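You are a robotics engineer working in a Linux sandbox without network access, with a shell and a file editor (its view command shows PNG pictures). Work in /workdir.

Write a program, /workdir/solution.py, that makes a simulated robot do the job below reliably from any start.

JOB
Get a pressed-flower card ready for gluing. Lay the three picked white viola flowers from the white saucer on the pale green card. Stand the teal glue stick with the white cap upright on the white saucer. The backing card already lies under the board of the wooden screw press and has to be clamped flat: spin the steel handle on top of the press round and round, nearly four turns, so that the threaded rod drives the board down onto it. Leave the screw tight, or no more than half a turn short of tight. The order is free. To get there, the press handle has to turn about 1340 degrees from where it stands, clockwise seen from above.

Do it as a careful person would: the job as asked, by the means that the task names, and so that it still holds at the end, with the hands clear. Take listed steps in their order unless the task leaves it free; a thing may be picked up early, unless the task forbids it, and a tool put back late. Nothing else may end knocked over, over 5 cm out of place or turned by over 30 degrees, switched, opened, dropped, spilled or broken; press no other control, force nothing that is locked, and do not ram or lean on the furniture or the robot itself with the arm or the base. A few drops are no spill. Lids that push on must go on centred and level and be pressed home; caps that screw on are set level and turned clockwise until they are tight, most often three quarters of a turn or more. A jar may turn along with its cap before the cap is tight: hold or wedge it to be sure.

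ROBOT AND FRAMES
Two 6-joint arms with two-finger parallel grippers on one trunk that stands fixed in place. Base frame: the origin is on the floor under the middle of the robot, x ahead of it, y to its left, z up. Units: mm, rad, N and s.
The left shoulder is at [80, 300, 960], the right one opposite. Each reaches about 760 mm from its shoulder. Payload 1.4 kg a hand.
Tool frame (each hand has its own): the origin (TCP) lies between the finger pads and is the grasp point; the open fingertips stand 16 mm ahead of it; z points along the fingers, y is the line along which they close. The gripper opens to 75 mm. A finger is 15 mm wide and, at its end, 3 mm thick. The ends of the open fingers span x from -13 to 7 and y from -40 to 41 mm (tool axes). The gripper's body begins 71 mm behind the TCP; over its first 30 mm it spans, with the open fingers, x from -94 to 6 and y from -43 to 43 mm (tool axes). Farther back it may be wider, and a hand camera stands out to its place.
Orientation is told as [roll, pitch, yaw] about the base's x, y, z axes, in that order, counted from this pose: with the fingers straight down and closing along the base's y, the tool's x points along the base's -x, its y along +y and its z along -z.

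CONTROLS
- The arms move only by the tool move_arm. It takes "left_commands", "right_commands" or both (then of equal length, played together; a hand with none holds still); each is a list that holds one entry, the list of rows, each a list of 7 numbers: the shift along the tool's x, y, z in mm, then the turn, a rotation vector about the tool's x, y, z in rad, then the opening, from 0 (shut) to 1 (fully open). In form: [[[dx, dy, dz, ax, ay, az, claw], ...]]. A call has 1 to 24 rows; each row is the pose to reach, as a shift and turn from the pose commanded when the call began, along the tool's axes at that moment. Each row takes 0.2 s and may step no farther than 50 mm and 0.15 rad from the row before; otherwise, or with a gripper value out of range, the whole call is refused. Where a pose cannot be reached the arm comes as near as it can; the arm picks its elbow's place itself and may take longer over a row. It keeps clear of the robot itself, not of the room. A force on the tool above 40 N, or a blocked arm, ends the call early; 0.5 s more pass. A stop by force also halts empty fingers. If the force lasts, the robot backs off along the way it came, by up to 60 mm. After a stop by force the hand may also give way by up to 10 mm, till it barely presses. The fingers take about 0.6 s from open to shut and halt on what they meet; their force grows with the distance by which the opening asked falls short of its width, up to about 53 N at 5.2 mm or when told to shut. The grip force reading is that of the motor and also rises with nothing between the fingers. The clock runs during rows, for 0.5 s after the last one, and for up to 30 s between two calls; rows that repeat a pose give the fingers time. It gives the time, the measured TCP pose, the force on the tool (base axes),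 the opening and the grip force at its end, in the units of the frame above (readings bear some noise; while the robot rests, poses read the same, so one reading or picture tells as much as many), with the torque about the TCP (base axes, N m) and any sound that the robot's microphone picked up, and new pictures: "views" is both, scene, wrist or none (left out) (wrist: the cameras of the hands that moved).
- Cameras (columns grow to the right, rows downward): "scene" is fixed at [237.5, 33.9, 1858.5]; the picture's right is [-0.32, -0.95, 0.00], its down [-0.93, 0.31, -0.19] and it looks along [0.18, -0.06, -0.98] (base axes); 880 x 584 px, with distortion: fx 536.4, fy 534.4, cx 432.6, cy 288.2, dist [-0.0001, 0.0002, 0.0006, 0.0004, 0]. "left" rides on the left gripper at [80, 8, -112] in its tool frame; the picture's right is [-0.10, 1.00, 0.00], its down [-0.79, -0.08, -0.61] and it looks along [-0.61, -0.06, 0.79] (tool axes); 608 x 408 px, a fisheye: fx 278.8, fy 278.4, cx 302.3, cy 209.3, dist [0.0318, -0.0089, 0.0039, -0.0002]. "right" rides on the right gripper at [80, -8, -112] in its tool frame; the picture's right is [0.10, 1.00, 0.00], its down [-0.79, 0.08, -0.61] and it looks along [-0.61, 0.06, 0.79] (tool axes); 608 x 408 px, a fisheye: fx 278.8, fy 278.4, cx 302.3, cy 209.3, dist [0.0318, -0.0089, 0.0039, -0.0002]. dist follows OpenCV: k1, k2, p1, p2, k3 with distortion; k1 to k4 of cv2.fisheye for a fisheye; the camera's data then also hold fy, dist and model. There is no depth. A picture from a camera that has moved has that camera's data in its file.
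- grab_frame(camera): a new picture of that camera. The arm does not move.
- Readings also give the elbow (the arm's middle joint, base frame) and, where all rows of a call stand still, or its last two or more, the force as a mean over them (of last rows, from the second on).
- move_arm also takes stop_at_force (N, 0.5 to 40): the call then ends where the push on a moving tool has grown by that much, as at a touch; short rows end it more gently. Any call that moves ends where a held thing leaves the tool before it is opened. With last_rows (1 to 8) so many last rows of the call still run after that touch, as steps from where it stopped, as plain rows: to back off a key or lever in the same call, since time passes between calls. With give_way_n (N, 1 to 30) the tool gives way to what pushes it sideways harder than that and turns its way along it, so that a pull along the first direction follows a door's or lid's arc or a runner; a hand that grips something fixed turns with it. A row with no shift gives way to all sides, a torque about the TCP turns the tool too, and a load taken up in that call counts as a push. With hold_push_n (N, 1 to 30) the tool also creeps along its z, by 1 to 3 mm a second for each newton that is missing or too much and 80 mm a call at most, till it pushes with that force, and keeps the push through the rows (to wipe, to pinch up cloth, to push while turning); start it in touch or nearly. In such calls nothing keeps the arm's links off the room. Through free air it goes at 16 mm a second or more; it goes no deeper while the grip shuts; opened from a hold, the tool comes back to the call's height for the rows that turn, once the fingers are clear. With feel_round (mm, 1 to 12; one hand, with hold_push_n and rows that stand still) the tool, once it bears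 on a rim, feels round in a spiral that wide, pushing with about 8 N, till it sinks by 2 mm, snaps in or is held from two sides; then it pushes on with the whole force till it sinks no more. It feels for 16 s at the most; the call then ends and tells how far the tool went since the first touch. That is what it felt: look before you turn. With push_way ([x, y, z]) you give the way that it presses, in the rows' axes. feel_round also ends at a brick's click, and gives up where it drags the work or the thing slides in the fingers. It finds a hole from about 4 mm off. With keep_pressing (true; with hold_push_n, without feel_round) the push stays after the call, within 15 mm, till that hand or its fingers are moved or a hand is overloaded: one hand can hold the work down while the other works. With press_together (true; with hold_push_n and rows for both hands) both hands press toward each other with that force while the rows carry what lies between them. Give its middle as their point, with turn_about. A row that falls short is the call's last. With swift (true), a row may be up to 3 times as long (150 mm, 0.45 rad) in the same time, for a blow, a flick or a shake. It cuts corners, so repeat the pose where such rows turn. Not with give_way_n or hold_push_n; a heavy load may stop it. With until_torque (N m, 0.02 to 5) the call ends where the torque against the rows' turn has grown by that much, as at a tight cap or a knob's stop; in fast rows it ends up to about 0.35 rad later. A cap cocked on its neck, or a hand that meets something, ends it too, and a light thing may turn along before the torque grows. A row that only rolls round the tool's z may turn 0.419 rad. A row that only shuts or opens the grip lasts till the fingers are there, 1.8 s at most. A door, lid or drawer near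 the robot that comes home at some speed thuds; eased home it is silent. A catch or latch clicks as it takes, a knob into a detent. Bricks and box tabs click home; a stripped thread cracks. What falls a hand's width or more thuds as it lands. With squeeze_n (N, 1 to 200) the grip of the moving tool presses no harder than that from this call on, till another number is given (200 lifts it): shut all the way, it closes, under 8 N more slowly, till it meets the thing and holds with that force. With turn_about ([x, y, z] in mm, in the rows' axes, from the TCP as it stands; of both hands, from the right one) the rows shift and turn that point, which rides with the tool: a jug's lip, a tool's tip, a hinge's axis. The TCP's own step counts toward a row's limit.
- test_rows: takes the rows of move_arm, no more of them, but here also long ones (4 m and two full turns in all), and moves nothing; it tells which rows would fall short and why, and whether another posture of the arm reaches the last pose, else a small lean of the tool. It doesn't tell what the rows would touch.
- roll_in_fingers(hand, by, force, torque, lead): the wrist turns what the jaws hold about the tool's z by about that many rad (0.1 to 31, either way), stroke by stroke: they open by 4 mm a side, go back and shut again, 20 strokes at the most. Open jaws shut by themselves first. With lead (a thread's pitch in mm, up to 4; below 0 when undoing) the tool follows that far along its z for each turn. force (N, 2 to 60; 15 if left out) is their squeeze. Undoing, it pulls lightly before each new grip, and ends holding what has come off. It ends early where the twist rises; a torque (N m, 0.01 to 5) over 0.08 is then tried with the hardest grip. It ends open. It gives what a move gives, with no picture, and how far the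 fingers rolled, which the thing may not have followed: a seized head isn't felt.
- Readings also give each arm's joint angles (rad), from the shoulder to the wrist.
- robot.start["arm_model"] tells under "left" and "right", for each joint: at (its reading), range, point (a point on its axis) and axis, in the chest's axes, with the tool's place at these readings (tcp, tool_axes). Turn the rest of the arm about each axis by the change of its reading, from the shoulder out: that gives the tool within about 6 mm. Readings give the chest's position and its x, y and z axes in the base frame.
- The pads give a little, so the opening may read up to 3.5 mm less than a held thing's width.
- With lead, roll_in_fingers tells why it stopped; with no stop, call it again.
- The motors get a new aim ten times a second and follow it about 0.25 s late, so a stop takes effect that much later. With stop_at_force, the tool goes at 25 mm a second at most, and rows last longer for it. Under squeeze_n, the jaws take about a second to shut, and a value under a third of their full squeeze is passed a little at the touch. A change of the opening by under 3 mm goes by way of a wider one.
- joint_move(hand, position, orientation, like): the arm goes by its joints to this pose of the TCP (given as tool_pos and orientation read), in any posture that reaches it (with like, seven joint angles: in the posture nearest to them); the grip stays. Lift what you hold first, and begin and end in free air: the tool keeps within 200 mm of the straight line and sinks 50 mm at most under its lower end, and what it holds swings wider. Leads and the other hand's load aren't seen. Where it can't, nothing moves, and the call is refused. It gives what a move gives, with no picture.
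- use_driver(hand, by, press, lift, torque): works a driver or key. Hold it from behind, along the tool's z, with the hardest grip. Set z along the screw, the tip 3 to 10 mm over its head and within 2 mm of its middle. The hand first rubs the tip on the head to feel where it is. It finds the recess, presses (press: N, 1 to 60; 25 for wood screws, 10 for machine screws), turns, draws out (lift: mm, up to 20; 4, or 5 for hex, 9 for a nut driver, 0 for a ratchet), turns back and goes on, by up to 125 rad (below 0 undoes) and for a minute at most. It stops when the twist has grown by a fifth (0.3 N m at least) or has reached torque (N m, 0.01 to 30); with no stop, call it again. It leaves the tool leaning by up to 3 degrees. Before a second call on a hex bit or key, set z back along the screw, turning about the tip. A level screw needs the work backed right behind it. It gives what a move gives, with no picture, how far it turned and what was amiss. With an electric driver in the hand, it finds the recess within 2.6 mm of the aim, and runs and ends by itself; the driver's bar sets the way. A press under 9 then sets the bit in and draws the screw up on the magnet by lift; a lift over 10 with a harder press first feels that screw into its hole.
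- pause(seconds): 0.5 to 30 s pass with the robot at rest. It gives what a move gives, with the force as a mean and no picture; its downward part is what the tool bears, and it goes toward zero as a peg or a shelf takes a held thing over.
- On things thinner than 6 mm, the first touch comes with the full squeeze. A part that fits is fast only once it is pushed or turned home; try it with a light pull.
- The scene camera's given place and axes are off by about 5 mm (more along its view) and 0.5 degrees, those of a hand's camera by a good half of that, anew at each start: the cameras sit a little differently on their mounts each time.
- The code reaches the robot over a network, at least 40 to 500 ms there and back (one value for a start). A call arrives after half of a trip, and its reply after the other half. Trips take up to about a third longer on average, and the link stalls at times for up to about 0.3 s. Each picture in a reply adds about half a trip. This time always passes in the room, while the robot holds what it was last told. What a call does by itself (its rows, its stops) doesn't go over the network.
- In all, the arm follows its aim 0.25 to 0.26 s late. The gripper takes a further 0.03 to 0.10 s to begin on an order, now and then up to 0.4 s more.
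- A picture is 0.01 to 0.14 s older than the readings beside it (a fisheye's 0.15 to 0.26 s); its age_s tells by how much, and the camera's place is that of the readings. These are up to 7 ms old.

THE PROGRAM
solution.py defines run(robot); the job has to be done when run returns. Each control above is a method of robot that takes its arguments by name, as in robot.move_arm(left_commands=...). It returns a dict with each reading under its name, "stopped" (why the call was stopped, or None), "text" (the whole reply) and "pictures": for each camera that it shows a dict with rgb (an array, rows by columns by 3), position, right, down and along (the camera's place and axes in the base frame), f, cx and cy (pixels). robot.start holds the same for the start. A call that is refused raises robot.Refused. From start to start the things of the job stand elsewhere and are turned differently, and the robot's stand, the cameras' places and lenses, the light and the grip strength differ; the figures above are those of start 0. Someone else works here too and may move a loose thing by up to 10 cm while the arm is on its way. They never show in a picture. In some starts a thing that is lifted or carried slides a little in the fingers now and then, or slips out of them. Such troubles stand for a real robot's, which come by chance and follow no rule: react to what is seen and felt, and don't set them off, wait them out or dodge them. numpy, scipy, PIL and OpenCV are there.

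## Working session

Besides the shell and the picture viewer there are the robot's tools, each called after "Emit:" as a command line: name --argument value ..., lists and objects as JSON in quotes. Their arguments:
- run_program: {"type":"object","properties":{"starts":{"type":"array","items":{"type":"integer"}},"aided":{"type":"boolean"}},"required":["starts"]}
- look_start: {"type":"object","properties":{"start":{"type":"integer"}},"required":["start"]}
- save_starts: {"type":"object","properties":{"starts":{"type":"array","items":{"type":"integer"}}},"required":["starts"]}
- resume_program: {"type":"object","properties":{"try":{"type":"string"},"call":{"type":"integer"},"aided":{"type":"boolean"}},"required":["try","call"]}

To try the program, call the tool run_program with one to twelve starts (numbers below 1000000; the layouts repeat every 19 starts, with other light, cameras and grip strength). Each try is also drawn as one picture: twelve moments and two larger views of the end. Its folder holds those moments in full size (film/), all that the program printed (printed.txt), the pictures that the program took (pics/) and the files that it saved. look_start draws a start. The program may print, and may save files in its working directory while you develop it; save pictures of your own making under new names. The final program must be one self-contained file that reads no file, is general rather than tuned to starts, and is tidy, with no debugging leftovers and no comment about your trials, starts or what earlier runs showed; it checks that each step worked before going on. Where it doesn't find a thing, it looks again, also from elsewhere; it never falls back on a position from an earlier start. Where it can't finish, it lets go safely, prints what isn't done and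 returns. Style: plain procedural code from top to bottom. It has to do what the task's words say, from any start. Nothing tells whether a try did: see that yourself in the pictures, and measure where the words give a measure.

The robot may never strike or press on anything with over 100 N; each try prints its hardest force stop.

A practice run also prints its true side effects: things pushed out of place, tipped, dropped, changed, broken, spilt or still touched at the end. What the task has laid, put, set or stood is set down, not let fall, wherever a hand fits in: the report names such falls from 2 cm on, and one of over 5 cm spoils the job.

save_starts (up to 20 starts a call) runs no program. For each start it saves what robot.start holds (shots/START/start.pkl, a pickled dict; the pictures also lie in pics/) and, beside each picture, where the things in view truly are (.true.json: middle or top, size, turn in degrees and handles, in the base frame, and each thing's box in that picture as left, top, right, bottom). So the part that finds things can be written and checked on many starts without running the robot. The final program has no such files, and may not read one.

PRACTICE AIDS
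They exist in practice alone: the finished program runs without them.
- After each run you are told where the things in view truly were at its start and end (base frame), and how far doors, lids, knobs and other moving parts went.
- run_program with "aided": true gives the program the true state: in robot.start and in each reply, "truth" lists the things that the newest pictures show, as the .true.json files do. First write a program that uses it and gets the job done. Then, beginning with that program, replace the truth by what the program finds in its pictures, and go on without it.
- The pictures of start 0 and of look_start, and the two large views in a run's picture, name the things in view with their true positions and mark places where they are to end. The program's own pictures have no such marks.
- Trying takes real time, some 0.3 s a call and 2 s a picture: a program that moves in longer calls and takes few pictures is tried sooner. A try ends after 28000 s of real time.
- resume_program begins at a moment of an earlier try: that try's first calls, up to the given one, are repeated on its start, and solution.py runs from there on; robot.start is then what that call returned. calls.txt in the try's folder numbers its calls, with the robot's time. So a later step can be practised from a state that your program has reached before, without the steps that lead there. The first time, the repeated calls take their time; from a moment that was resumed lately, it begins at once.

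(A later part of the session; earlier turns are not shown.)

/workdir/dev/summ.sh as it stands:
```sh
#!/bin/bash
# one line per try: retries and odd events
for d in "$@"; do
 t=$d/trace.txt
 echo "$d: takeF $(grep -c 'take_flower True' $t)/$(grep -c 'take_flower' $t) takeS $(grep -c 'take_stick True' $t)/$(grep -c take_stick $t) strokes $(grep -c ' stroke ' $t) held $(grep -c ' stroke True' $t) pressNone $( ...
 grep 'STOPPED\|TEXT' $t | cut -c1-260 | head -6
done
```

Emit:
run_program --starts '[39,140,241,342,443,544,645,746,847,948,1049,1150]'

```text
start 39: the program ran to its end; ended at 406 s after 247 calls; force stops 0; side effects: none; picture: runs/013_start39/film.png
truly, at the start (base frame, mm): picked viola flower middle [407.0, 202.0, 769.0], turned 135.0 degrees; green mount board top [512.0, -14.0, 761.0], turned -132.0 degrees; picked viola flower middle [414.0, 159.0, 769.0], turned 135.0 degrees; picked viola flower middle [449.0, 194.0, 769.0], turned 135.0 degrees; glue stick middle [382.0, 42.0, 802.0], turned 135.0 degrees; saucer middle [424.0, 184.0, 770.0], turned 135.0 degrees; press handle middle [683.0, -103.0, 981.0], turned to 1080.0 degrees (shut 0.0, open 2520.0); pencil with a brown lead middle [440.0, 425.0, 834.0], turned -121.0 degrees; charcoal pencil middle [414.0, 440.0, 847.0], turned 57.0 degrees; eight-b graphite pencil middle [422.0, 434.0, 842.0], turned -95.0 degrees; pencil with a grey lead middle [453.0, 424.0, 833.0], turned -87.0 degrees; four-b graphite pencil middle [408.0, 453.0, 844.0], turned -159.0 degrees; pencil with a slate grey lead middle [416.0, 453.0, 844.0], turned -122.0 degrees; ebony graphite pencil middle [405.0, 461.0, 850.0], turned -171.0 degrees; pencil with a yellow lead middle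 [432.0, 447.0, 821.0], turned -99.0 degrees; two-b graphite pencil middle [405.0, 469.0, 847.0], turned 1.0 degrees
truly, at the end (base frame, mm): picked viola flower middle [499.0, -6.0, 764.0], turned 141.0 degrees; green mount board top [510.0, -15.0, 761.0], turned -132.0 degrees; picked viola flower middle [548.0, 0.0, 764.0], turned -137.0 degrees; picked viola flower middle [499.0, -54.0, 764.0], turned 93.0 degrees; glue stick middle [427.0, 185.0, 808.0], turned 157.0 degrees; saucer middle [426.0, 184.0, 770.0], turned 136.0 degrees; press handle middle [680.0, -111.0, 942.0], turned to 2485.1 degrees (shut 0.0, open 2520.0); glue stick cap middle [427.0, 185.0, 847.0], turned 157.0 degrees; charcoal pencil middle [414.0, 440.0, 847.0], turned 57.0 degrees; eight-b graphite pencil middle [422.0, 434.0, 842.0], turned -95.0 degrees; pencil with a brown lead middle [440.0, 425.0, 834.0], turned -121.0 degrees; pencil with a grey lead middle [453.0, 424.0, 833.0], turned -87.0 degrees; four-b graphite pencil middle [408.0, 453.0, 844.0], turned -159.0 degrees; pencil with a slate grey lead middle [416.0, 453.0, 844.0], turned -122.0 degrees; pencil with a green lead middle [487.0, 440.0, 838.0], turned 18.0 degrees; pencil with a yellow lead middle [432.0, 447.0, 821.0], turned -99.0 degrees
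truly, parts that move: press handle turns from 0 (shut) to 2520 (open) degrees: 1080 at the start, 1080 to 2485.1 on the way, 2485.1 at the end; press platen slides from 0 (shut) to 70 (open) mm: 30 at the start, 30 to 69 on the way, 69 at the end
The press handle has been turned by 1404 degrees.

start 140: the program ran to its end; ended at 421 s after 272 calls; force stops 0; side effects: none; picture: runs/013_start140/film.png
truly, at the start (base frame, mm): picked viola flower middle [407.0, 202.0, 769.0], turned 135.0 degrees; green mount board top [521.0, 26.0, 761.0], turned -164.0 degrees; picked viola flower middle [414.0, 159.0, 769.0], turned 135.0 degrees; picked viola flower middle [449.0, 194.0, 769.0], turned 135.0 degrees; glue stick middle [382.0, 42.0, 802.0], turned 135.0 degrees; saucer middle [424.0, 184.0, 770.0], turned 135.0 degrees; press handle middle [683.0, -103.0, 981.0], turned to 1080.0 degrees (shut 0.0, open 2520.0); charcoal pencil middle [414.0, 440.0, 847.0], turned 57.0 degrees; eight-b graphite pencil middle [422.0, 434.0, 842.0], turned -95.0 degrees; pencil with a brown lead middle [440.0, 425.0, 834.0], turned -121.0 degrees; pencil with a grey lead middle [453.0, 424.0, 833.0], turned -87.0 degrees; four-b graphite pencil middle [408.0, 453.0, 844.0], turned -159.0 degrees; pencil with a slate grey lead middle [416.0, 453.0, 844.0], turned -122.0 degrees; ebony graphite pencil middle [405.0, 461.0, 850.0], turned -171.0 degrees; pencil with a yellow lead middle [432.0, 447.0, 821.0], turned -99.0 degrees; two-b graphite pencil middle [405.0, 469.0, 847.0], turned 1.0 degrees
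truly, at the end (base frame, mm): picked viola flower middle [515.0, 45.0, 764.0], turned 81.0 degrees; green mount board top [524.0, 28.0, 761.0], turned -164.0 degrees; picked viola flower middle [566.0, 21.0, 764.0], turned -169.0 degrees; picked viola flower middle [491.0, 1.0, 764.0], turned 65.0 degrees; glue stick middle [426.0, 184.0, 808.0], turned 156.0 degrees; saucer middle [424.0, 183.0, 770.0], turned 135.0 degrees; press handle middle [680.0, -110.0, 942.0], turned to 2486.6 degrees (shut 0.0, open 2520.0); glue stick cap middle [426.0, 184.0, 847.0], turned 156.0 degrees; charcoal pencil middle [414.0, 440.0, 847.0], turned 57.0 degrees; eight-b graphite pencil middle [422.0, 434.0, 842.0], turned -95.0 degrees; pencil with a brown lead middle [440.0, 425.0, 834.0], turned -121.0 degrees; pencil with a grey lead middle [453.0, 424.0, 833.0], turned -87.0 degrees; four-b graphite pencil middle [408.0, 453.0, 844.0], turned -159.0 degrees; pencil with a slate grey lead middle [416.0, 453.0, 844.0], turned -122.0 degrees; ebony graphite pencil middle [405.0, 461.0, 850.0], turned -171.0 degrees; two-b graphite pencil middle [405.0, 469.0, 847.0], turned 1.0 degrees
truly, parts that move: press handle turns from 0 (shut) to 2520 (open) degrees: 1080 at the start, 1080 to 2486.6 on the way, 2486.6 at the end; press platen slides from 0 (shut) to 70 (open) mm: 30 at the start, 30 to 69.1 on the way, 69.1 at the end
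The press handle has been turned by 1407 degrees.

start 241: the program ran to its end; ended at 359 s after 242 calls; force stops 0; side effects: none; picture: runs/013_start241/film.png
truly, at the start (base frame, mm): picked viola flower middle [265.0, 202.0, 769.0], turned 135.0 degrees; green mount board top [406.0, 71.0, 761.0], turned -131.0 degrees; picked viola flower middle [272.0, 159.0, 769.0], turned 135.0 degrees; picked viola flower middle [308.0, 194.0, 769.0], turned 135.0 degrees; glue stick middle [240.0, 42.0, 802.0], turned 135.0 degrees; saucer middle [283.0, 184.0, 770.0], turned 135.0 degrees; press handle middle [542.0, -103.0, 981.0], turned to 1080.0 degrees (shut 0.0, open 2520.0); pencil with a green lead middle [346.0, 440.0, 838.0], turned 18.0 degrees; pencil with a grey lead middle [312.0, 424.0, 833.0], turned -87.0 degrees; pencil with a violet lead middle [355.0, 456.0, 842.0], turned -23.0 degrees; pencil with a brown lead middle [298.0, 425.0, 834.0], turned -121.0 degrees; pencil with a sky blue lead middle [357.0, 464.0, 843.0], turned -4.0 degrees; eight-b graphite pencil middle [281.0, 434.0, 842.0], turned -95.0 degrees; charcoal pencil middle [273.0, 440.0, 847.0], turned 57.0 degrees; pencil with a light blue lead middle [343.0, 474.0, 827.0], turned 32.0 degrees; pencil with an orange lead middle [334.0, 475.0, 826.0], turned 36.0 degrees
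truly, at the end (base frame, mm): picked viola flower middle [392.0, 79.0, 764.0], turned -140.0 degrees; green mount board top [406.0, 66.0, 761.0], turned -132.0 degrees; picked viola flower middle [444.0, 82.0, 764.0], turned -142.0 degrees; picked viola flower middle [387.0, 37.0, 764.0], turned 14.0 degrees; glue stick middle [286.0, 183.0, 808.0], turned 161.0 degrees; saucer middle [282.0, 184.0, 770.0], turned 136.0 degrees; press handle middle [538.0, -111.0, 942.0], turned to 2485.5 degrees (shut 0.0, open 2520.0); pencil with a green lead middle [346.0, 440.0, 838.0], turned 18.0 degrees; glue stick cap middle [286.0, 183.0, 847.0], turned 161.0 degrees; pencil with a grey lead middle [312.0, 424.0, 833.0], turned -87.0 degrees; pencil with a violet lead middle [355.0, 456.0, 842.0], turned -23.0 degrees; pencil with a brown lead middle [298.0, 425.0, 834.0], turned -121.0 degrees; pencil with a sky blue lead middle [357.0, 464.0, 843.0], turned -4.0 degrees; charcoal pencil middle [273.0, 440.0, 847.0], turned 57.0 degrees; eight-b graphite pencil middle [281.0, 434.0, 842.0], turned -95.0 degrees; pencil with a light blue lead middle [343.0, 474.0, 827.0], turned 32.0 degrees
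truly, parts that move: press handle turns from 0 (shut) to 2520 (open) degrees: 1080 at the start, 1080 to 2485.5 on the way, 2485.5 at the end; press platen slides from 0 (shut) to 70 (open) mm: 30 at the start, 30 to 69 on the way, 69 at the end
The press handle has been turned by 1405 degrees.

start 342: the program ran to its end; ended at 385 s after 243 calls; force stops 0; side effects: none; picture: runs/013_start342/film.png
truly, at the start (base frame, mm): picked viola flower middle [336.0, 202.0, 769.0], turned 135.0 degrees; green mount board top [450.0, 47.0, 761.0], turned -47.0 degrees; picked viola flower middle [343.0, 159.0, 769.0], turned 135.0 degrees; picked viola flower middle [378.0, 194.0, 769.0], turned 135.0 degrees; glue stick middle [311.0, 42.0, 802.0], turned 135.0 degrees; saucer middle [354.0, 184.0, 770.0], turned 135.0 degrees; press handle middle [613.0, -103.0, 981.0], turned to 1080.0 degrees (shut 0.0, open 2520.0); pencil with a grey lead middle [383.0, 424.0, 833.0], turned -87.0 degrees; pencil with a brown lead middle [369.0, 425.0, 834.0], turned -121.0 degrees; eight-b graphite pencil middle [351.0, 434.0, 842.0], turned -95.0 degrees; pencil with a green lead middle [416.0, 440.0, 838.0], turned 18.0 degrees; charcoal pencil middle [344.0, 440.0, 847.0], turned 57.0 degrees; pencil with a violet lead middle [425.0, 456.0, 842.0], turned -23.0 degrees; pencil with a slate grey lead middle [345.0, 453.0, 844.0], turned -122.0 degrees; pencil with a yellow lead middle [361.0, 447.0, 821.0], turned -99.0 degrees; four-b graphite pencil middle [337.0, 453.0, 844.0], turned -159.0 degrees
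truly, at the end (base frame, mm): picked viola flower middle [438.0, 37.0, 764.0], turned -133.0 degrees; green mount board top [449.0, 48.0, 761.0], turned -47.0 degrees; picked viola flower middle [438.0, 82.0, 764.0], turned -151.0 degrees; picked viola flower middle [482.0, 34.0, 764.0], turned 79.0 degrees; glue stick middle [353.0, 186.0, 808.0], turned 159.0 degrees; saucer middle [352.0, 185.0, 770.0], turned 136.0 degrees; press handle middle [609.0, -111.0, 942.0], turned to 2485.2 degrees (shut 0.0, open 2520.0); glue stick cap middle [353.0, 186.0, 847.0], turned 159.0 degrees; pencil with a grey lead middle [383.0, 424.0, 833.0], turned -87.0 degrees; charcoal pencil middle [344.0, 440.0, 847.0], turned 57.0 degrees; pencil with a brown lead middle [369.0, 425.0, 834.0], turned -121.0 degrees; eight-b graphite pencil middle [351.0, 434.0, 842.0], turned -95.0 degrees; pencil with a green lead middle [416.0, 440.0, 838.0], turned 18.0 degrees; pencil with a violet lead middle [425.0, 456.0, 842.0], turned -23.0 degrees; pencil with a slate grey lead middle [345.0, 453.0, 844.0], turned -122.0 degrees; four-b graphite pencil middle [337.0, 453.0, 844.0], turned -159.0 degrees
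truly, parts that move: press handle turns from 0 (shut) to 2520 (open) degrees: 1080 at the start, 1080 to 2485.2 on the way, 2485.2 at the end; press platen slides from 0 (shut) to 70 (open) mm: 30 at the start, 30 to 69 on the way, 69 at the end
The press handle has been turned by 1405 degrees.

start 443: the program ran to its end; ended at 705 s after 492 calls; force stops 4, the hardest at 40 N; side effects: none; picture: runs/013_start443/film.png
truly, at the start (base frame, mm): picked viola flower middle [336.0, 202.0, 769.0], turned 135.0 degrees; green mount board top [480.0, 64.0, 761.0], turned 134.0 degrees; picked viola flower middle [343.0, 159.0, 769.0], turned 135.0 degrees; picked viola flower middle [378.0, 194.0, 769.0], turned 135.0 degrees; glue stick middle [311.0, 42.0, 802.0], turned 135.0 degrees; saucer middle [354.0, 184.0, 770.0], turned 135.0 degrees; press handle middle [613.0, -103.0, 981.0], turned to 1080.0 degrees (shut 0.0, open 2520.0); pencil with a grey lead middle [383.0, 424.0, 833.0], turned -87.0 degrees; pencil with a brown lead middle [369.0, 425.0, 834.0], turned -121.0 degrees; eight-b graphite pencil middle [351.0, 434.0, 842.0], turned -95.0 degrees; pencil with a green lead middle [416.0, 440.0, 838.0], turned 18.0 degrees; charcoal pencil middle [344.0, 440.0, 847.0], turned 57.0 degrees; pencil with a violet lead middle [425.0, 456.0, 842.0], turned -23.0 degrees; pencil with a yellow lead middle [361.0, 447.0, 821.0], turned -99.0 degrees; pencil with a slate grey lead middle [345.0, 453.0, 844.0], turned -122.0 degrees; four-b graphite pencil middle [337.0, 453.0, 844.0], turned -159.0 degrees
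truly, at the end (base frame, mm): picked viola flower middle [517.0, 45.0, 764.0], turned 176.0 degrees; green mount board top [476.0, 58.0, 761.0], turned 134.0 degrees; picked viola flower middle [528.0, 17.0, 764.0], turned 152.0 degrees; picked viola flower middle [457.0, 98.0, 764.0], turned 85.0 degrees; glue stick middle [351.0, 186.0, 808.0], turned 161.0 degrees; saucer middle [355.0, 184.0, 770.0], turned 136.0 degrees; press handle middle [609.0, -111.0, 942.0], turned to 2485.1 degrees (shut 0.0, open 2520.0); glue stick cap middle [351.0, 186.0, 847.0], turned 161.0 degrees; charcoal pencil middle [344.0, 440.0, 847.0], turned 57.0 degrees; pencil with a grey lead middle [383.0, 424.0, 833.0], turned -87.0 degrees; pencil with a brown lead middle [369.0, 425.0, 834.0], turned -121.0 degrees; eight-b graphite pencil middle [351.0, 434.0, 842.0], turned -95.0 degrees; pencil with a green lead middle [416.0, 440.0, 838.0], turned 18.0 degrees; pencil with a violet lead middle [425.0, 456.0, 842.0], turned -23.0 degrees; four-b graphite pencil middle [337.0, 453.0, 844.0], turned -159.0 degrees; ebony graphite pencil middle [334.0, 461.0, 850.0], turned -171.0 degrees
truly, parts that move: press handle turns from 0 (shut) to 2520 (open) degrees: 1080 at the start, 1080 to 2485.1 on the way, 2485.1 at the end; press platen slides from 0 (shut) to 70 (open) mm: 30 at the start, 30 to 69 on the way, 69 at the end
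The press handle has been turned by 1405 degrees.
Not done: only 2 of the three flowers are seen on the card.

start 544: the program ran to its end; ended at 419 s after 244 calls; force stops 0; side effects: none; picture: runs/013_start544/film.png
truly, at the start (base frame, mm): picked viola flower middle [336.0, 202.0, 769.0], turned 135.0 degrees; green mount board top [426.0, -6.0, 761.0], turned -155.0 degrees; picked viola flower middle [343.0, 159.0, 769.0], turned 135.0 degrees; picked viola flower middle [378.0, 194.0, 769.0], turned 135.0 degrees; glue stick middle [311.0, 42.0, 802.0], turned 135.0 degrees; saucer middle [354.0, 184.0, 770.0], turned 135.0 degrees; press handle middle [613.0, -103.0, 981.0], turned to 1080.0 degrees (shut 0.0, open 2520.0); pencil with a grey lead middle [383.0, 424.0, 833.0], turned -87.0 degrees; pencil with a brown lead middle [369.0, 425.0, 834.0], turned -121.0 degrees; eight-b graphite pencil middle [351.0, 434.0, 842.0], turned -95.0 degrees; pencil with a green lead middle [416.0, 440.0, 838.0], turned 18.0 degrees; charcoal pencil middle [344.0, 440.0, 847.0], turned 57.0 degrees; pencil with a violet lead middle [425.0, 456.0, 842.0], turned -23.0 degrees; pencil with a slate grey lead middle [345.0, 453.0, 844.0], turned -122.0 degrees; pencil with a yellow lead middle [361.0, 447.0, 821.0], turned -99.0 degrees; four-b graphite pencil middle [337.0, 453.0, 844.0], turned -159.0 degrees
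truly, at the end (base frame, mm): picked viola flower middle [418.0, 10.0, 764.0], turned 114.0 degrees; green mount board top [427.0, -3.0, 761.0], turned -155.0 degrees; picked viola flower middle [471.0, -6.0, 764.0], turned -144.0 degrees; picked viola flower middle [399.0, -32.0, 764.0], turned 47.0 degrees; glue stick middle [353.0, 185.0, 808.0], turned 158.0 degrees; saucer middle [352.0, 184.0, 770.0], turned 135.0 degrees; press handle middle [609.0, -111.0, 942.0], turned to 2485.0 degrees (shut 0.0, open 2520.0); glue stick cap middle [353.0, 185.0, 847.0], turned 158.0 degrees; charcoal pencil middle [344.0, 440.0, 847.0], turned 57.0 degrees; pencil with a grey lead middle [383.0, 424.0, 833.0], turned -87.0 degrees; pencil with a brown lead middle [369.0, 425.0, 834.0], turned -121.0 degrees; eight-b graphite pencil middle [351.0, 434.0, 842.0], turned -95.0 degrees; pencil with a green lead middle [416.0, 440.0, 838.0], turned 18.0 degrees; pencil with a violet lead middle [425.0, 456.0, 842.0], turned -23.0 degrees; four-b graphite pencil middle [337.0, 453.0, 844.0], turned -159.0 degrees; pencil with a sky blue lead middle [428.0, 464.0, 843.0], turned -4.0 degrees
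truly, parts that move: press handle turns from 0 (shut) to 2520 (open) degrees: 1080 at the start, 1080 to 2485 on the way, 2485 at the end; press platen slides from 0 (shut) to 70 (open) mm: 32.5 at the start, 32.5 to 69 on the way, 69 at the end
The press handle has been turned by 1405 degrees.

start 645: the program ran to its end; ended at 428 s after 247 calls; force stops 0; side effects: none; picture: runs/013_start645/film.png
truly, at the start (base frame, mm): picked viola flower middle [301.0, 166.0, 769.0], turned 135.0 degrees; green mount board top [482.0, 49.0, 761.0], turned -146.0 degrees; picked viola flower middle [308.0, 124.0, 769.0], turned 135.0 degrees; picked viola flower middle [343.0, 159.0, 769.0], turned 135.0 degrees; glue stick middle [276.0, 7.0, 802.0], turned 135.0 degrees; saucer middle [318.0, 148.0, 770.0], turned 135.0 degrees; press handle middle [577.0, -139.0, 981.0], turned to 1080.0 degrees (shut 0.0, open 2520.0); pencil with a green lead middle [381.0, 405.0, 838.0], turned 18.0 degrees; pencil with a grey lead middle [347.0, 389.0, 833.0], turned -87.0 degrees; pencil with a brown lead middle [334.0, 390.0, 834.0], turned -121.0 degrees; pencil with a violet lead middle [390.0, 421.0, 842.0], turned -23.0 degrees; pencil with a sky blue lead middle [392.0, 429.0, 843.0], turned -4.0 degrees; eight-b graphite pencil middle [316.0, 398.0, 842.0], turned -95.0 degrees; charcoal pencil middle [308.0, 405.0, 847.0], turned 57.0 degrees; pencil with a light blue lead middle [379.0, 439.0, 827.0], turned 32.0 degrees; pencil with a yellow lead middle [326.0, 412.0, 821.0], turned -99.0 degrees
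truly, at the end (base frame, mm): picked viola flower middle [473.0, 64.0, 764.0], turned -140.0 degrees; green mount board top [480.0, 51.0, 761.0], turned -146.0 degrees; picked viola flower middle [523.0, 55.0, 764.0], turned -139.0 degrees; picked viola flower middle [460.0, 18.0, 764.0], turned 74.0 degrees; glue stick middle [318.0, 150.0, 808.0], turned 155.0 degrees; saucer middle [318.0, 150.0, 770.0], turned 136.0 degrees; press handle middle [573.0, -146.0, 942.0], turned to 2485.8 degrees (shut 0.0, open 2520.0); pencil with a green lead middle [381.0, 405.0, 838.0], turned 18.0 degrees; pencil with a grey lead middle [347.0, 389.0, 833.0], turned -87.0 degrees; pencil with a violet lead middle [390.0, 421.0, 842.0], turned -23.0 degrees; charcoal pencil middle [308.0, 405.0, 847.0], turned 57.0 degrees; pencil with a brown lead middle [334.0, 390.0, 834.0], turned -121.0 degrees; pencil with a sky blue lead middle [392.0, 429.0, 843.0], turned -4.0 degrees; eight-b graphite pencil middle [316.0, 398.0, 842.0], turned -95.0 degrees; pencil with a slate grey lead middle [310.0, 418.0, 844.0], turned -122.0 degrees; four-b graphite pencil middle [302.0, 417.0, 844.0], turned -159.0 degrees
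truly, parts that move: press handle turns from 0 (shut) to 2520 (open) degrees: 1080 at the start, 1080 to 2485.8 on the way, 2485.8 at the end; press platen slides from 0 (shut) to 70 (open) mm: 32.4 at the start, 32.4 to 69 on the way, 69 at the end
The press handle has been turned by 1407 degrees.

start 746: the program ran to its end; ended at 366 s after 242 calls; force stops 0; side effects: none; picture: runs/013_start746/film.png
truly, at the start (base frame, mm): picked viola flower middle [301.0, 166.0, 769.0], turned 135.0 degrees; green mount board top [460.0, 6.0, 761.0], turned -136.0 degrees; picked viola flower middle [308.0, 124.0, 769.0], turned 135.0 degrees; picked viola flower middle [343.0, 159.0, 769.0], turned 135.0 degrees; glue stick middle [276.0, 7.0, 802.0], turned 135.0 degrees; saucer middle [318.0, 148.0, 770.0], turned 135.0 degrees; press handle middle [577.0, -139.0, 981.0], turned to 1080.0 degrees (shut 0.0, open 2520.0); pencil with a grey lead middle [347.0, 389.0, 833.0], turned -87.0 degrees; pencil with a green lead middle [381.0, 405.0, 838.0], turned 18.0 degrees; pencil with a brown lead middle [334.0, 390.0, 834.0], turned -121.0 degrees; pencil with a violet lead middle [390.0, 421.0, 842.0], turned -23.0 degrees; eight-b graphite pencil middle [316.0, 398.0, 842.0], turned -95.0 degrees; pencil with a sky blue lead middle [392.0, 429.0, 843.0], turned -4.0 degrees; charcoal pencil middle [308.0, 405.0, 847.0], turned 57.0 degrees; pencil with a yellow lead middle [326.0, 412.0, 821.0], turned -99.0 degrees; pencil with a light blue lead middle [379.0, 439.0, 827.0], turned 32.0 degrees
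truly, at the end (base frame, mm): picked viola flower middle [446.0, 15.0, 764.0], turned -143.0 degrees; green mount board top [458.0, 5.0, 761.0], turned -136.0 degrees; picked viola flower middle [498.0, 18.0, 764.0], turned -157.0 degrees; picked viola flower middle [444.0, -30.0, 764.0], turned 70.0 degrees; glue stick middle [321.0, 150.0, 808.0], turned 157.0 degrees; saucer middle [320.0, 148.0, 770.0], turned 138.0 degrees; press handle middle [573.0, -146.0, 942.0], turned to 2485.3 degrees (shut 0.0, open 2520.0); pencil with a green lead middle [381.0, 405.0, 838.0], turned 18.0 degrees; pencil with a grey lead middle [347.0, 389.0, 833.0], turned -87.0 degrees; pencil with a violet lead middle [390.0, 421.0, 842.0], turned -23.0 degrees; pencil with a brown lead middle [334.0, 390.0, 834.0], turned -121.0 degrees; charcoal pencil middle [308.0, 405.0, 847.0], turned 57.0 degrees; pencil with a sky blue lead middle [392.0, 429.0, 843.0], turned -4.0 degrees; eight-b graphite pencil middle [316.0, 398.0, 842.0], turned -95.0 degrees; four-b graphite pencil middle [302.0, 417.0, 844.0], turned -159.0 degrees; pencil with a light blue lead middle [379.0, 439.0, 827.0], turned 32.0 degrees
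truly, parts that move: press handle turns from 0 (shut) to 2520 (open) degrees: 1080 at the start, 1080 to 2485.3 on the way, 2485.3 at the end; press platen slides from 0 (shut) to 70 (open) mm: 32.5 at the start, 32.5 to 69 on the way, 69 at the end
The press handle has been turned by 1405 degrees.

start 847: the program ran to its end; ended at 450 s after 248 calls; force stops 0; side effects: none; picture: runs/013_start847/film.png
truly, at the start (base frame, mm): picked viola flower middle [371.0, 237.0, 769.0], turned 135.0 degrees; green mount board top [545.0, 103.0, 761.0], turned -132.0 degrees; picked viola flower middle [378.0, 194.0, 769.0], turned 135.0 degrees; picked viola flower middle [414.0, 230.0, 769.0], turned 135.0 degrees; glue stick middle [346.0, 78.0, 802.0], turned 135.0 degrees; saucer middle [389.0, 219.0, 770.0], turned 135.0 degrees; press handle middle [648.0, -68.0, 981.0], turned to 1080.0 degrees (shut 0.0, open 2520.0); pencil with a brown lead middle [404.0, 461.0, 834.0], turned -121.0 degrees; pencil with a grey lead middle [418.0, 460.0, 833.0], turned -87.0 degrees; eight-b graphite pencil middle [387.0, 469.0, 842.0], turned -95.0 degrees; charcoal pencil middle [379.0, 476.0, 847.0], turned 57.0 degrees; pencil with a green lead middle [452.0, 475.0, 838.0], turned 18.0 degrees; four-b graphite pencil middle [372.0, 488.0, 844.0], turned -159.0 degrees; pencil with a slate grey lead middle [380.0, 489.0, 844.0], turned -122.0 degrees; pencil with a yellow lead middle [397.0, 483.0, 821.0], turned -99.0 degrees; ebony graphite pencil middle [370.0, 496.0, 850.0], turned -171.0 degrees
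truly, at the end (base frame, mm): picked viola flower middle [533.0, 115.0, 764.0], turned -131.0 degrees; green mount board top [542.0, 106.0, 761.0], turned -132.0 degrees; picked viola flower middle [583.0, 120.0, 764.0], turned -125.0 degrees; picked viola flower middle [529.0, 70.0, 764.0], turned 79.0 degrees; glue stick middle [393.0, 218.0, 808.0], turned 158.0 degrees; saucer middle [389.0, 218.0, 770.0], turned 137.0 degrees; press handle middle [644.0, -75.0, 942.0], turned to 2486.5 degrees (shut 0.0, open 2520.0); glue stick cap middle [393.0, 218.0, 847.0], turned 158.0 degrees; charcoal pencil middle [379.0, 476.0, 847.0], turned 57.0 degrees; pencil with a brown lead middle [404.0, 461.0, 834.0], turned -121.0 degrees; pencil with a grey lead middle [418.0, 460.0, 833.0], turned -87.0 degrees; eight-b graphite pencil middle [387.0, 469.0, 842.0], turned -95.0 degrees; pencil with a green lead middle [452.0, 475.0, 838.0], turned 18.0 degrees; four-b graphite pencil middle [372.0, 488.0, 844.0], turned -159.0 degrees; pencil with a slate grey lead middle [380.0, 489.0, 844.0], turned -122.0 degrees; ebony graphite pencil middle [370.0, 496.0, 850.0], turned -171.0 degrees
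truly, parts that move: press handle turns from 0 (shut) to 2520 (open) degrees: 1080 at the start, 1080 to 2486.5 on the way, 2486.5 at the end; press platen slides from 0 (shut) to 70 (open) mm: 30 at the start, 30 to 69.1 on the way, 69.1 at the end
The press handle has been turned by 1407 degrees.

start 948: the program ran to its end; ended at 422 s after 241 calls; force stops 0; side effects: none; picture: runs/013_start948/film.png
truly, at the start (base frame, mm): picked viola flower middle [336.0, 202.0, 769.0], turned 135.0 degrees; green mount board top [522.0, 100.0, 761.0], turned 133.0 degrees; picked viola flower middle [343.0, 159.0, 769.0], turned 135.0 degrees; picked viola flower middle [378.0, 194.0, 769.0], turned 135.0 degrees; glue stick middle [311.0, 42.0, 802.0], turned 135.0 degrees; saucer middle [354.0, 184.0, 770.0], turned 135.0 degrees; press handle middle [613.0, -103.0, 981.0], turned to 1080.0 degrees (shut 0.0, open 2520.0); pencil with a grey lead middle [383.0, 424.0, 833.0], turned -87.0 degrees; pencil with a brown lead middle [369.0, 425.0, 834.0], turned -121.0 degrees; eight-b graphite pencil middle [351.0, 434.0, 842.0], turned -95.0 degrees; pencil with a green lead middle [416.0, 440.0, 838.0], turned 18.0 degrees; charcoal pencil middle [344.0, 440.0, 847.0], turned 57.0 degrees; pencil with a violet lead middle [425.0, 456.0, 842.0], turned -23.0 degrees; pencil with a yellow lead middle [361.0, 447.0, 821.0], turned -99.0 degrees; pencil with a slate grey lead middle [345.0, 453.0, 844.0], turned -122.0 degrees; four-b graphite pencil middle [337.0, 453.0, 844.0], turned -159.0 degrees
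truly, at the end (base frame, mm): picked viola flower middle [511.0, 90.0, 764.0], turned -134.0 degrees; green mount board top [518.0, 101.0, 761.0], turned 133.0 degrees; picked viola flower middle [558.0, 86.0, 764.0], turned -153.0 degrees; picked viola flower middle [498.0, 137.0, 764.0], turned 89.0 degrees; glue stick middle [352.0, 186.0, 808.0], turned 158.0 degrees; saucer middle [353.0, 185.0, 770.0], turned 135.0 degrees; press handle middle [609.0, -111.0, 942.0], turned to 2484.9 degrees (shut 0.0, open 2520.0); glue stick cap middle [352.0, 186.0, 847.0], turned 158.0 degrees; pencil with a grey lead middle [383.0, 424.0, 833.0], turned -87.0 degrees; charcoal pencil middle [344.0, 440.0, 847.0], turned 57.0 degrees; pencil with a brown lead middle [369.0, 425.0, 834.0], turned -121.0 degrees; eight-b graphite pencil middle [351.0, 434.0, 842.0], turned -95.0 degrees; pencil with a green lead middle [416.0, 440.0, 838.0], turned 18.0 degrees; pencil with a violet lead middle [425.0, 456.0, 842.0], turned -23.0 degrees; pencil with a slate grey lead middle [345.0, 453.0, 844.0], turned -122.0 degrees; four-b graphite pencil middle [337.0, 453.0, 844.0], turned -159.0 degrees
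truly, parts that move: press handle turns from 0 (shut) to 2520 (open) degrees: 1080 at the start, 1080 to 2484.9 on the way, 2484.9 at the end; press platen slides from 0 (shut) to 70 (open) mm: 30 at the start, 30 to 69 on the way, 69 at the end
The press handle has been turned by 1404 degrees.

start 1049: the program ran to its end; ended at 460 s after 253 calls; force stops 0; side effects: none; picture: runs/013_start1049/film.png
truly, at the start (base frame, mm): picked viola flower middle [336.0, 202.0, 769.0], turned 135.0 degrees; green mount board top [518.0, 88.0, 761.0], turned -157.0 degrees; picked viola flower middle [343.0, 159.0, 769.0], turned 135.0 degrees; picked viola flower middle [378.0, 194.0, 769.0], turned 135.0 degrees; glue stick middle [311.0, 42.0, 802.0], turned 135.0 degrees; saucer middle [354.0, 184.0, 770.0], turned 135.0 degrees; press handle middle [613.0, -103.0, 981.0], turned to 1080.0 degrees (shut 0.0, open 2520.0); pencil with a grey lead middle [383.0, 424.0, 833.0], turned -87.0 degrees; pencil with a brown lead middle [369.0, 425.0, 834.0], turned -121.0 degrees; eight-b graphite pencil middle [351.0, 434.0, 842.0], turned -95.0 degrees; pencil with a green lead middle [416.0, 440.0, 838.0], turned 18.0 degrees; charcoal pencil middle [344.0, 440.0, 847.0], turned 57.0 degrees; pencil with a violet lead middle [425.0, 456.0, 842.0], turned -23.0 degrees; pencil with a slate grey lead middle [345.0, 453.0, 844.0], turned -122.0 degrees; pencil with a yellow lead middle [361.0, 447.0, 821.0], turned -99.0 degrees; four-b graphite pencil middle [337.0, 453.0, 844.0], turned -159.0 degrees
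truly, at the end (base frame, mm): picked viola flower middle [510.0, 101.0, 764.0], turned 170.0 degrees; green mount board top [517.0, 88.0, 761.0], turned -157.0 degrees; picked viola flower middle [562.0, 86.0, 764.0], turned -131.0 degrees; picked viola flower middle [488.0, 56.0, 764.0], turned 112.0 degrees; glue stick middle [358.0, 183.0, 808.0], turned 156.0 degrees; saucer middle [354.0, 183.0, 770.0], turned 135.0 degrees; press handle middle [609.0, -111.0, 942.0], turned to 2485.3 degrees (shut 0.0, open 2520.0); glue stick cap middle [358.0, 183.0, 847.0], turned 156.0 degrees; charcoal pencil middle [344.0, 440.0, 847.0], turned 57.0 degrees; pencil with a grey lead middle [383.0, 424.0, 833.0], turned -87.0 degrees; pencil with a brown lead middle [369.0, 425.0, 834.0], turned -121.0 degrees; eight-b graphite pencil middle [351.0, 434.0, 842.0], turned -95.0 degrees; pencil with a green lead middle [416.0, 440.0, 838.0], turned 18.0 degrees; pencil with a violet lead middle [425.0, 456.0, 842.0], turned -23.0 degrees; pencil with a slate grey lead middle [345.0, 453.0, 844.0], turned -122.0 degrees; four-b graphite pencil middle [337.0, 453.0, 844.0], turned -159.0 degrees
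truly, parts that move: press handle turns from 0 (shut) to 2520 (open) degrees: 1080 at the start, 1080 to 2485.3 on the way, 2485.3 at the end; press platen slides from 0 (shut) to 70 (open) mm: 32.3 at the start, 32.3 to 69 on the way, 69 at the end
The press handle has been turned by 1405 degrees.

start 1150: the program ran to its end; ended at 518 s after 284 calls; force stops 0; side effects: none; picture: runs/013_start1150/film.png
truly, at the start (base frame, mm): picked viola flower middle [371.0, 166.0, 769.0], turned 135.0 degrees; green mount board top [491.0, 7.0, 761.0], turned 33.0 degrees; picked viola flower middle [378.0, 124.0, 769.0], turned 135.0 degrees; picked viola flower middle [414.0, 159.0, 769.0], turned 135.0 degrees; glue stick middle [346.0, 7.0, 802.0], turned 135.0 degrees; saucer middle [389.0, 148.0, 770.0], turned 135.0 degrees; press handle middle [648.0, -139.0, 981.0], turned to 1080.0 degrees (shut 0.0, open 2520.0); pencil with a brown lead middle [404.0, 390.0, 834.0], turned -121.0 degrees; pencil with a grey lead middle [418.0, 389.0, 833.0], turned -87.0 degrees; eight-b graphite pencil middle [387.0, 398.0, 842.0], turned -95.0 degrees; charcoal pencil middle [379.0, 405.0, 847.0], turned 57.0 degrees; pencil with a green lead middle [452.0, 405.0, 838.0], turned 18.0 degrees; four-b graphite pencil middle [372.0, 417.0, 844.0], turned -159.0 degrees; pencil with a slate grey lead middle [380.0, 418.0, 844.0], turned -122.0 degrees; pencil with a yellow lead middle [397.0, 412.0, 821.0], turned -99.0 degrees; ebony graphite pencil middle [370.0, 425.0, 850.0], turned -171.0 degrees
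truly, at the end (base frame, mm): picked viola flower middle [477.0, 24.0, 764.0], turned 116.0 degrees; green mount board top [490.0, 10.0, 761.0], turned 33.0 degrees; picked viola flower middle [529.0, 14.0, 764.0], turned 165.0 degrees; picked viola flower middle [471.0, -22.0, 764.0], turned 18.0 degrees; glue stick middle [390.0, 148.0, 808.0], turned 156.0 degrees; saucer middle [389.0, 147.0, 770.0], turned 135.0 degrees; press handle middle [644.0, -146.0, 942.0], turned to 2485.5 degrees (shut 0.0, open 2520.0); charcoal pencil middle [379.0, 405.0, 847.0], turned 57.0 degrees; eight-b graphite pencil middle [387.0, 398.0, 842.0], turned -95.0 degrees; pencil with a brown lead middle [404.0, 390.0, 834.0], turned -121.0 degrees; pencil with a grey lead middle [418.0, 389.0, 833.0], turned -87.0 degrees; four-b graphite pencil middle [372.0, 417.0, 844.0], turned -159.0 degrees; pencil with a slate grey lead middle [380.0, 418.0, 844.0], turned -122.0 degrees; ebony graphite pencil middle [370.0, 425.0, 850.0], turned -171.0 degrees; two-b graphite pencil middle [369.0, 434.0, 847.0], turned 1.0 degrees; pencil with a green lead middle [452.0, 405.0, 838.0], turned 18.0 degrees
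truly, parts that move: press handle turns from 0 (shut) to 2520 (open) degrees: 1080 at the start, 1080 to 2485.5 on the way, 2485.5 at the end; press platen slides from 0 (shut) to 70 (open) mm: 36.2 at the start, 36.2 to 69 on the way, 69 at the end
The press handle has been turned by 1406 degrees.
```

```bash
cd /workdir/runs; ../dev/summ.sh 013_* | cut -c1-250; grep -v '    send\|find_card\|PIC\|find_saucer\|find_stick\|refind_press\|find_knob\|watch_handle\| stroke \|plan_flower' 013_start443/trace.txt | cut -c1-200 | head -100
```

```text
013_start1049: takeF 3/4 takeS 1/1 strokes 9 held 1 pressNone 0 saucerNone 7 cardNone 0 stop 0 text 0 | The press handle has been turned by 1405 degrees. 
013_start1150: takeF 4/5 takeS 1/1 strokes 9 held 1 pressNone 0 saucerNone 10 cardNone 1 stop 1 text 0 | The press handle has been turned by 1406 degrees. 
 317.6 STOPPED move_arm stopped in row 6 (left hand): the held thing left the tool; the commanded pose is now the measured one | time: 317.6
013_start140: takeF 3/4 takeS 1/1 strokes 9 held 1 pressNone 0 saucerNone 10 cardNone 0 stop 0 text 0 | The press handle has been turned by 1407 degrees. 
013_start241: takeF 3/3 takeS 1/1 strokes 9 held 1 pressNone 0 saucerNone 7 cardNone 2 stop 0 text 0 | The press handle has been turned by 1405 degrees. 
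013_start342: takeF 3/3 takeS 1/1 strokes 9 held 1 pressNone 0 saucerNone 7 cardNone 0 stop 0 text 0 | The press handle has been turned by 1405 degrees. 
013_start39: takeF 3/3 takeS 1/1 strokes 9 held 1 pressNone 0 saucerNone 1 cardNone 0 stop 0 text 0 | The press handle has been turned by 1404 degrees. 
013_start443: takeF 3/18 takeS 1/1 strokes 9 held 1 pressNone 0 saucerNone 28 cardNone 3 stop 9 text 0 | The press handle has been turned by 1405 degrees. Not done: only 2 of the three flowers are seen on the card. 
 234.5 STOPPED move_arm stopped in row 1 (left hand): the held thing left the tool; the commanded pose is now the measured one | time: 234.5
 346.5 STOPPED move_arm stopped in row 1 (left hand): the force on the tool passed its limit at 40 N (the readings are from after the stop); the commanded pose is now the measured one | time: 346.5
 407.7 STOPPED move_arm stopped in row 11 (left hand): the force on the tool passed its limit at 40 N (the readings are from after the stop); the commanded pose is now the measured one | time: 407.7
 565.2 STOPPED move_arm stopped in row 1 (left hand): the arm was blocked (hand on something outside); the commanded pose is now the measured one | time: 565.2
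 602.9 STOPPED move_arm stopped in row 11 (left hand): the force on the tool passed its limit at 40 N (the readings are from after the stop); the commanded pose is now the measured one | time: 602.9
 624.7 STOPPED move_arm stopped in row 1 (left hand): the force on the tool passed its limit at 40 N (the readings are from after the stop); the commanded pose is now the measured one | time: 624.7
013_start544: takeF 3/3 takeS 1/1 strokes 9 held 1 pressNone 0 saucerNone 1 cardNone 1 stop 0 text 0 | The press handle has been turned by 1405 degrees. 
013_start645: takeF 3/3 takeS 1/1 strokes 9 held 1 pressNone 0 saucerNone 6 cardNone 0 stop 0 text 0 | The press handle has been turned by 1407 degrees. 
013_start746: takeF 3/3 takeS 1/1 strokes 9 held 1 pressNone 0 saucerNone 4 cardNone 0 stop 0 text 0 | The press handle has been turned by 1405 degrees. 
013_start847: takeF 3/3 takeS 1/1 strokes 9 held 1 pressNone 0 saucerNone 5 cardNone 0 stop 0 text 0 | The press handle has been turned by 1407 degrees. 
013_start948: takeF 3/3 takeS 1/1 strokes 9 held 1 pressNone 0 saucerNone 7 cardNone 0 stop 0 text 0 | The press handle has been turned by 1404 degrees. 
   2.0 JOINT left [395.2 299.8 951.4] [395.1, 299.5, 951.1]
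   4.8 JOINT right [ 395.7 -303.2  950.9] [395.9, -303.2, 950.6]
   5.6 find_press {'pose': [627.517, -114.746, 2.344], 'error': [-1.046, -0.0, 0.0], 'share': 0.61, 'extent': 0.38} 
   9.2 mount_error [-2.663, -0.769, -1.121] 
 197.1 mount_error [0.945, 1.159, 2.313] 
 197.1 find_flowers [[338.0, 194.1, 770.0], [345.3, 152.2, 770.0], [380.6, 187.8, 770.0]] 
 199.3 find_flowers [] 
 201.8 find_flowers [[338.6, 195.3, 770.0], [345.8, 153.3, 770.0], [381.3, 189.0, 770.0]] 
 208.8 find_flowers [[379.5, 191.7, 770.0], [336.4, 198.5, 770.0], [344.6, 156.8, 770.0]] 
 218.3 sink True tips [344.9 156.2 767. ] w 47.1 goal [344.6 156.8 770.2]
 218.3 find_flowers [[377.9, 191.5, 770.0], [335.3, 197.7, 770.0], [343.8, 155.8, 770.0]] 
 220.9 take_flower True tips [346.7 154.7 767.7] w 29.7
 225.7 carry True tips [515.7  38.7 804.8] w 29.7
 225.7 find_flowers [[598.2, -33.7, 764.5]] 
 228.7 carry True tips [521.7  17.7 847.3] w 29.7
 228.7 find_flowers [] 
 234.5 STOPPED move_arm stopped in row 1 (left hand): the held thing left the tool; the commanded pose is now the measured one | time: 234.5
left_tool_pos: [508.2, 27.6, 802.4]
left_orientation: [0.057, -0.738, -0.935]
left_force: [3.1, -0.8, 0.0]
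left_ft_torque: [0.05, 0.07, -0.1]
left_gripper_width: 19.5
left_gripper_force: 0.1
left_joint angles: [0.499, 0.724, 0.0, 1.707, 0.002, 1.337, -0.328]
left_elbow: [231.0, 206.9, 1157.9]
right_tool_pos: [398.3, -303.2, 972.4]
right_orientation: [0.021, 0.011, 0.0]
right_force: [-0.6, -0.2, 0.5]
right_ft_torque: [-0.02, -0.03, 0.01]
right_gripper_width: 74.7
right_gripper_force: 0.0
right_joint angles: [-0.017, 0.443, 0.0, 1.312, 1.398, 1.55, -0.017]
right_elbow: [193.0, -302.0, 1198.1]
left joints allow a turn about the tool's z of: [1.745, -2.443]
chest position: [0.0, 0.0,
 234.5 sink False tips [513.5  21.1 775.4] w 19.5 goal [513.4  24.1 763.3]
 234.5 find_flowers [[549.4, -20.4, 764.5]] 
 234.5 lay_flower None tips [513.5  21.1 775.4] w 19.5
 240.1 JOINT left [507.9  31.1 920.1] [508.0, 32.0, 919.1]
 243.3 find_flowers [[528.522, -0.164, 764.5]] 
 245.9 find_flowers [[338.1, 195.3, 770.0], [380.7, 189.2, 770.0]] 
 252.4 find_flowers [[339.6, 192.7, 770.0], [383.1, 187.3, 770.0], [559.391, 2.314, 764.5]] 
 261.6 sink True tips [383.3 186.4 765.4] w 47.1 goal [383.1 187.3 769.2]
 261.6 find_flowers [[336.0, 190.0, 770.0], [378.7, 184.7, 770.0], [559.086, -1.539, 764.5]] 
 264.9 take_flower True tips [383.9 187.3 764.6] w 28.8
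 268.7 carry True tips [460.1  83.6 803.2] w 28.8
 268.7 find_flowers [[502.2, 57.9, 764.5]] 
 275.9 sink True tips [460.8  82.9 762.7] w 28.8 goal [460.3  82.4 762. ]
 275.9 find_flowers [[460.7, 83.8, 764.5]] 
 275.9 lay_flower None tips [460.8  82.9 762.7] w 28.8
 283.4 find_flowers [[460.8, 79.1, 764.5], [536.391, -2.37, 764.5]] 
 285.7 find_flowers [[338.3, 194.3, 770.0], [463.7, 94.1, 764.5]] 
 293.1 find_flowers [[337.5, 202.9, 770.0], [461.0, 102.6, 764.5]] 
 304.6 sink True tips [341.9 200.6 766.6] w 46.8 goal [337.5 202.9 772.9]
 304.6 find_flowers [[336.2, 203.0, 770.0]] 
 307.8 take_flower True tips [338.6 199.4 766.3] w 28.5
 313.2 carry True tips [515.7  32.8 804. ] w 28.5
 313.2 find_flowers [[457.7, 80.1, 764.5], [540.6, -12.1, 764.5], [591.7, -36.4, 764.5]] 
 322.1 sink True tips [514.2  30.6 773.7] w 28.5 goal [510.1  33.  763.3]
 322.1 find_flowers [[464.3, 75.2, 764.5], [538.8, 10.8, 764.5], [554.6, -25.4, 764.5]] 
 322.1 lay_flower None tips [514.2  30.6 773.7] w 28.5
 329.7 find_flowers [[452.8, 75.6, 764.5], [510.6, 26.8, 764.5], [524.094, -1.954, 764.5]] 
 332.3 find_flowers [[462.4, 90.9, 764.5]] 
 338.5 find_flowers [[513.3, 26.9, 764.5], [526.465, -2.473, 764.5]] 
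 346.5 STOPPED move_arm stopped in row 1 (left hand): the force on the tool passed its limit at 40 N (the readings are from after the stop); the commanded pose is now the measured one | time: 346.5
left_tool_pos: [521.1, -1.5, 889.9]
left_orientation: [-0.195, -0.733, -0.592]
left_force: [-2.0, 1.6, 3.1]
left_ft_torque: [0.01, 0.03, -0.09]
left_gripper_width: 46.8
left_gripper_force: 0.0
left_joint angles: [0.51, 0.674, 0.0, 1.419, 0.328, 1.321, -0.063]
left_elbow: [221.0, 209.9, 1166.0]
right_tool_pos: [398.4, -303.4, 972.3]
right_orientation: [0.021, 0.011, 0.0]
right_force: [-0.2, 0.4, 0.2]
right_ft_torque: [-0.04, 0.02, 0.0]
right_gripper_width: 74.7
right_gripper_force: 0.1
right_joint angles: [-0.017, 0.443, 0.0, 1.312, 1.396, 1.55, -0.017]
right_elbow: [193.0, -302.0, 1198.1]
left joints allow a turn about the tool's z of: [1.92, -2.094]
chest position: [0.1, 0.1, 96
 346.5 sink False tips [526.3  -8.3 862.6] w 46.8 goal [526.5  -2.5 762.7]
 346.5 take_flower False tips [526.3  -8.3 862.6] w 46.8
 350.7 JOINT left [524.4  -0.9 915.9] [524.1, -0.3, 914.1]
 353.7 find_flowers [[456.9, 79.2, 764.5], [515.3, 29.7, 764.5], [528.713, 0.765, 764.5]] 
 356.1 find_flowers [[462.1, 90.6, 764.5]] 
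 362.1 find_flowers [[513.6, 27.6, 764.5], [526.854, -1.951, 764.5]] 
 366.5 sink True tips [526.4   2.6 876.3] w 46.8 goal [526.9  -2.  762.7]
 366.5 find_flowers [[515.8, 26.6, 764.5], [529.3, -3.6, 764.5]] 
 370.6 take_flower False tips [525.7   0.3 871.5] w 0.0
 376.7 find_flowers [[457.6, 80.6, 764.5], [516.3, 31.5, 764.5], [529.784, 2.66, 764.5]] 
 379.1 find_flowers [[461.2, 90.9, 764.5]] 
 385.0 find_flowers [[513.9, 27.3, 764.5], [527.111, -2.115, 764.5]] 
 389.2 sink True tips [528.8   5.2 878. ] w 46.8 goal [527.1  -2.1 762.7]
 389.2 find_flowers [[514.6, 25.6, 764.5], [528.4, -4.6, 764.5]] 
 393.0 take_flower False tips [526.2  -1.  873. ] w 0.0
 398.8 find_flowers [[456.8, 81.3, 764.5], [515.3, 32.3, 764.5], [528.8, 3.4, 764.5]] 
 401.4 find_flowers [[462.2, 90.9, 764.5]] 
```

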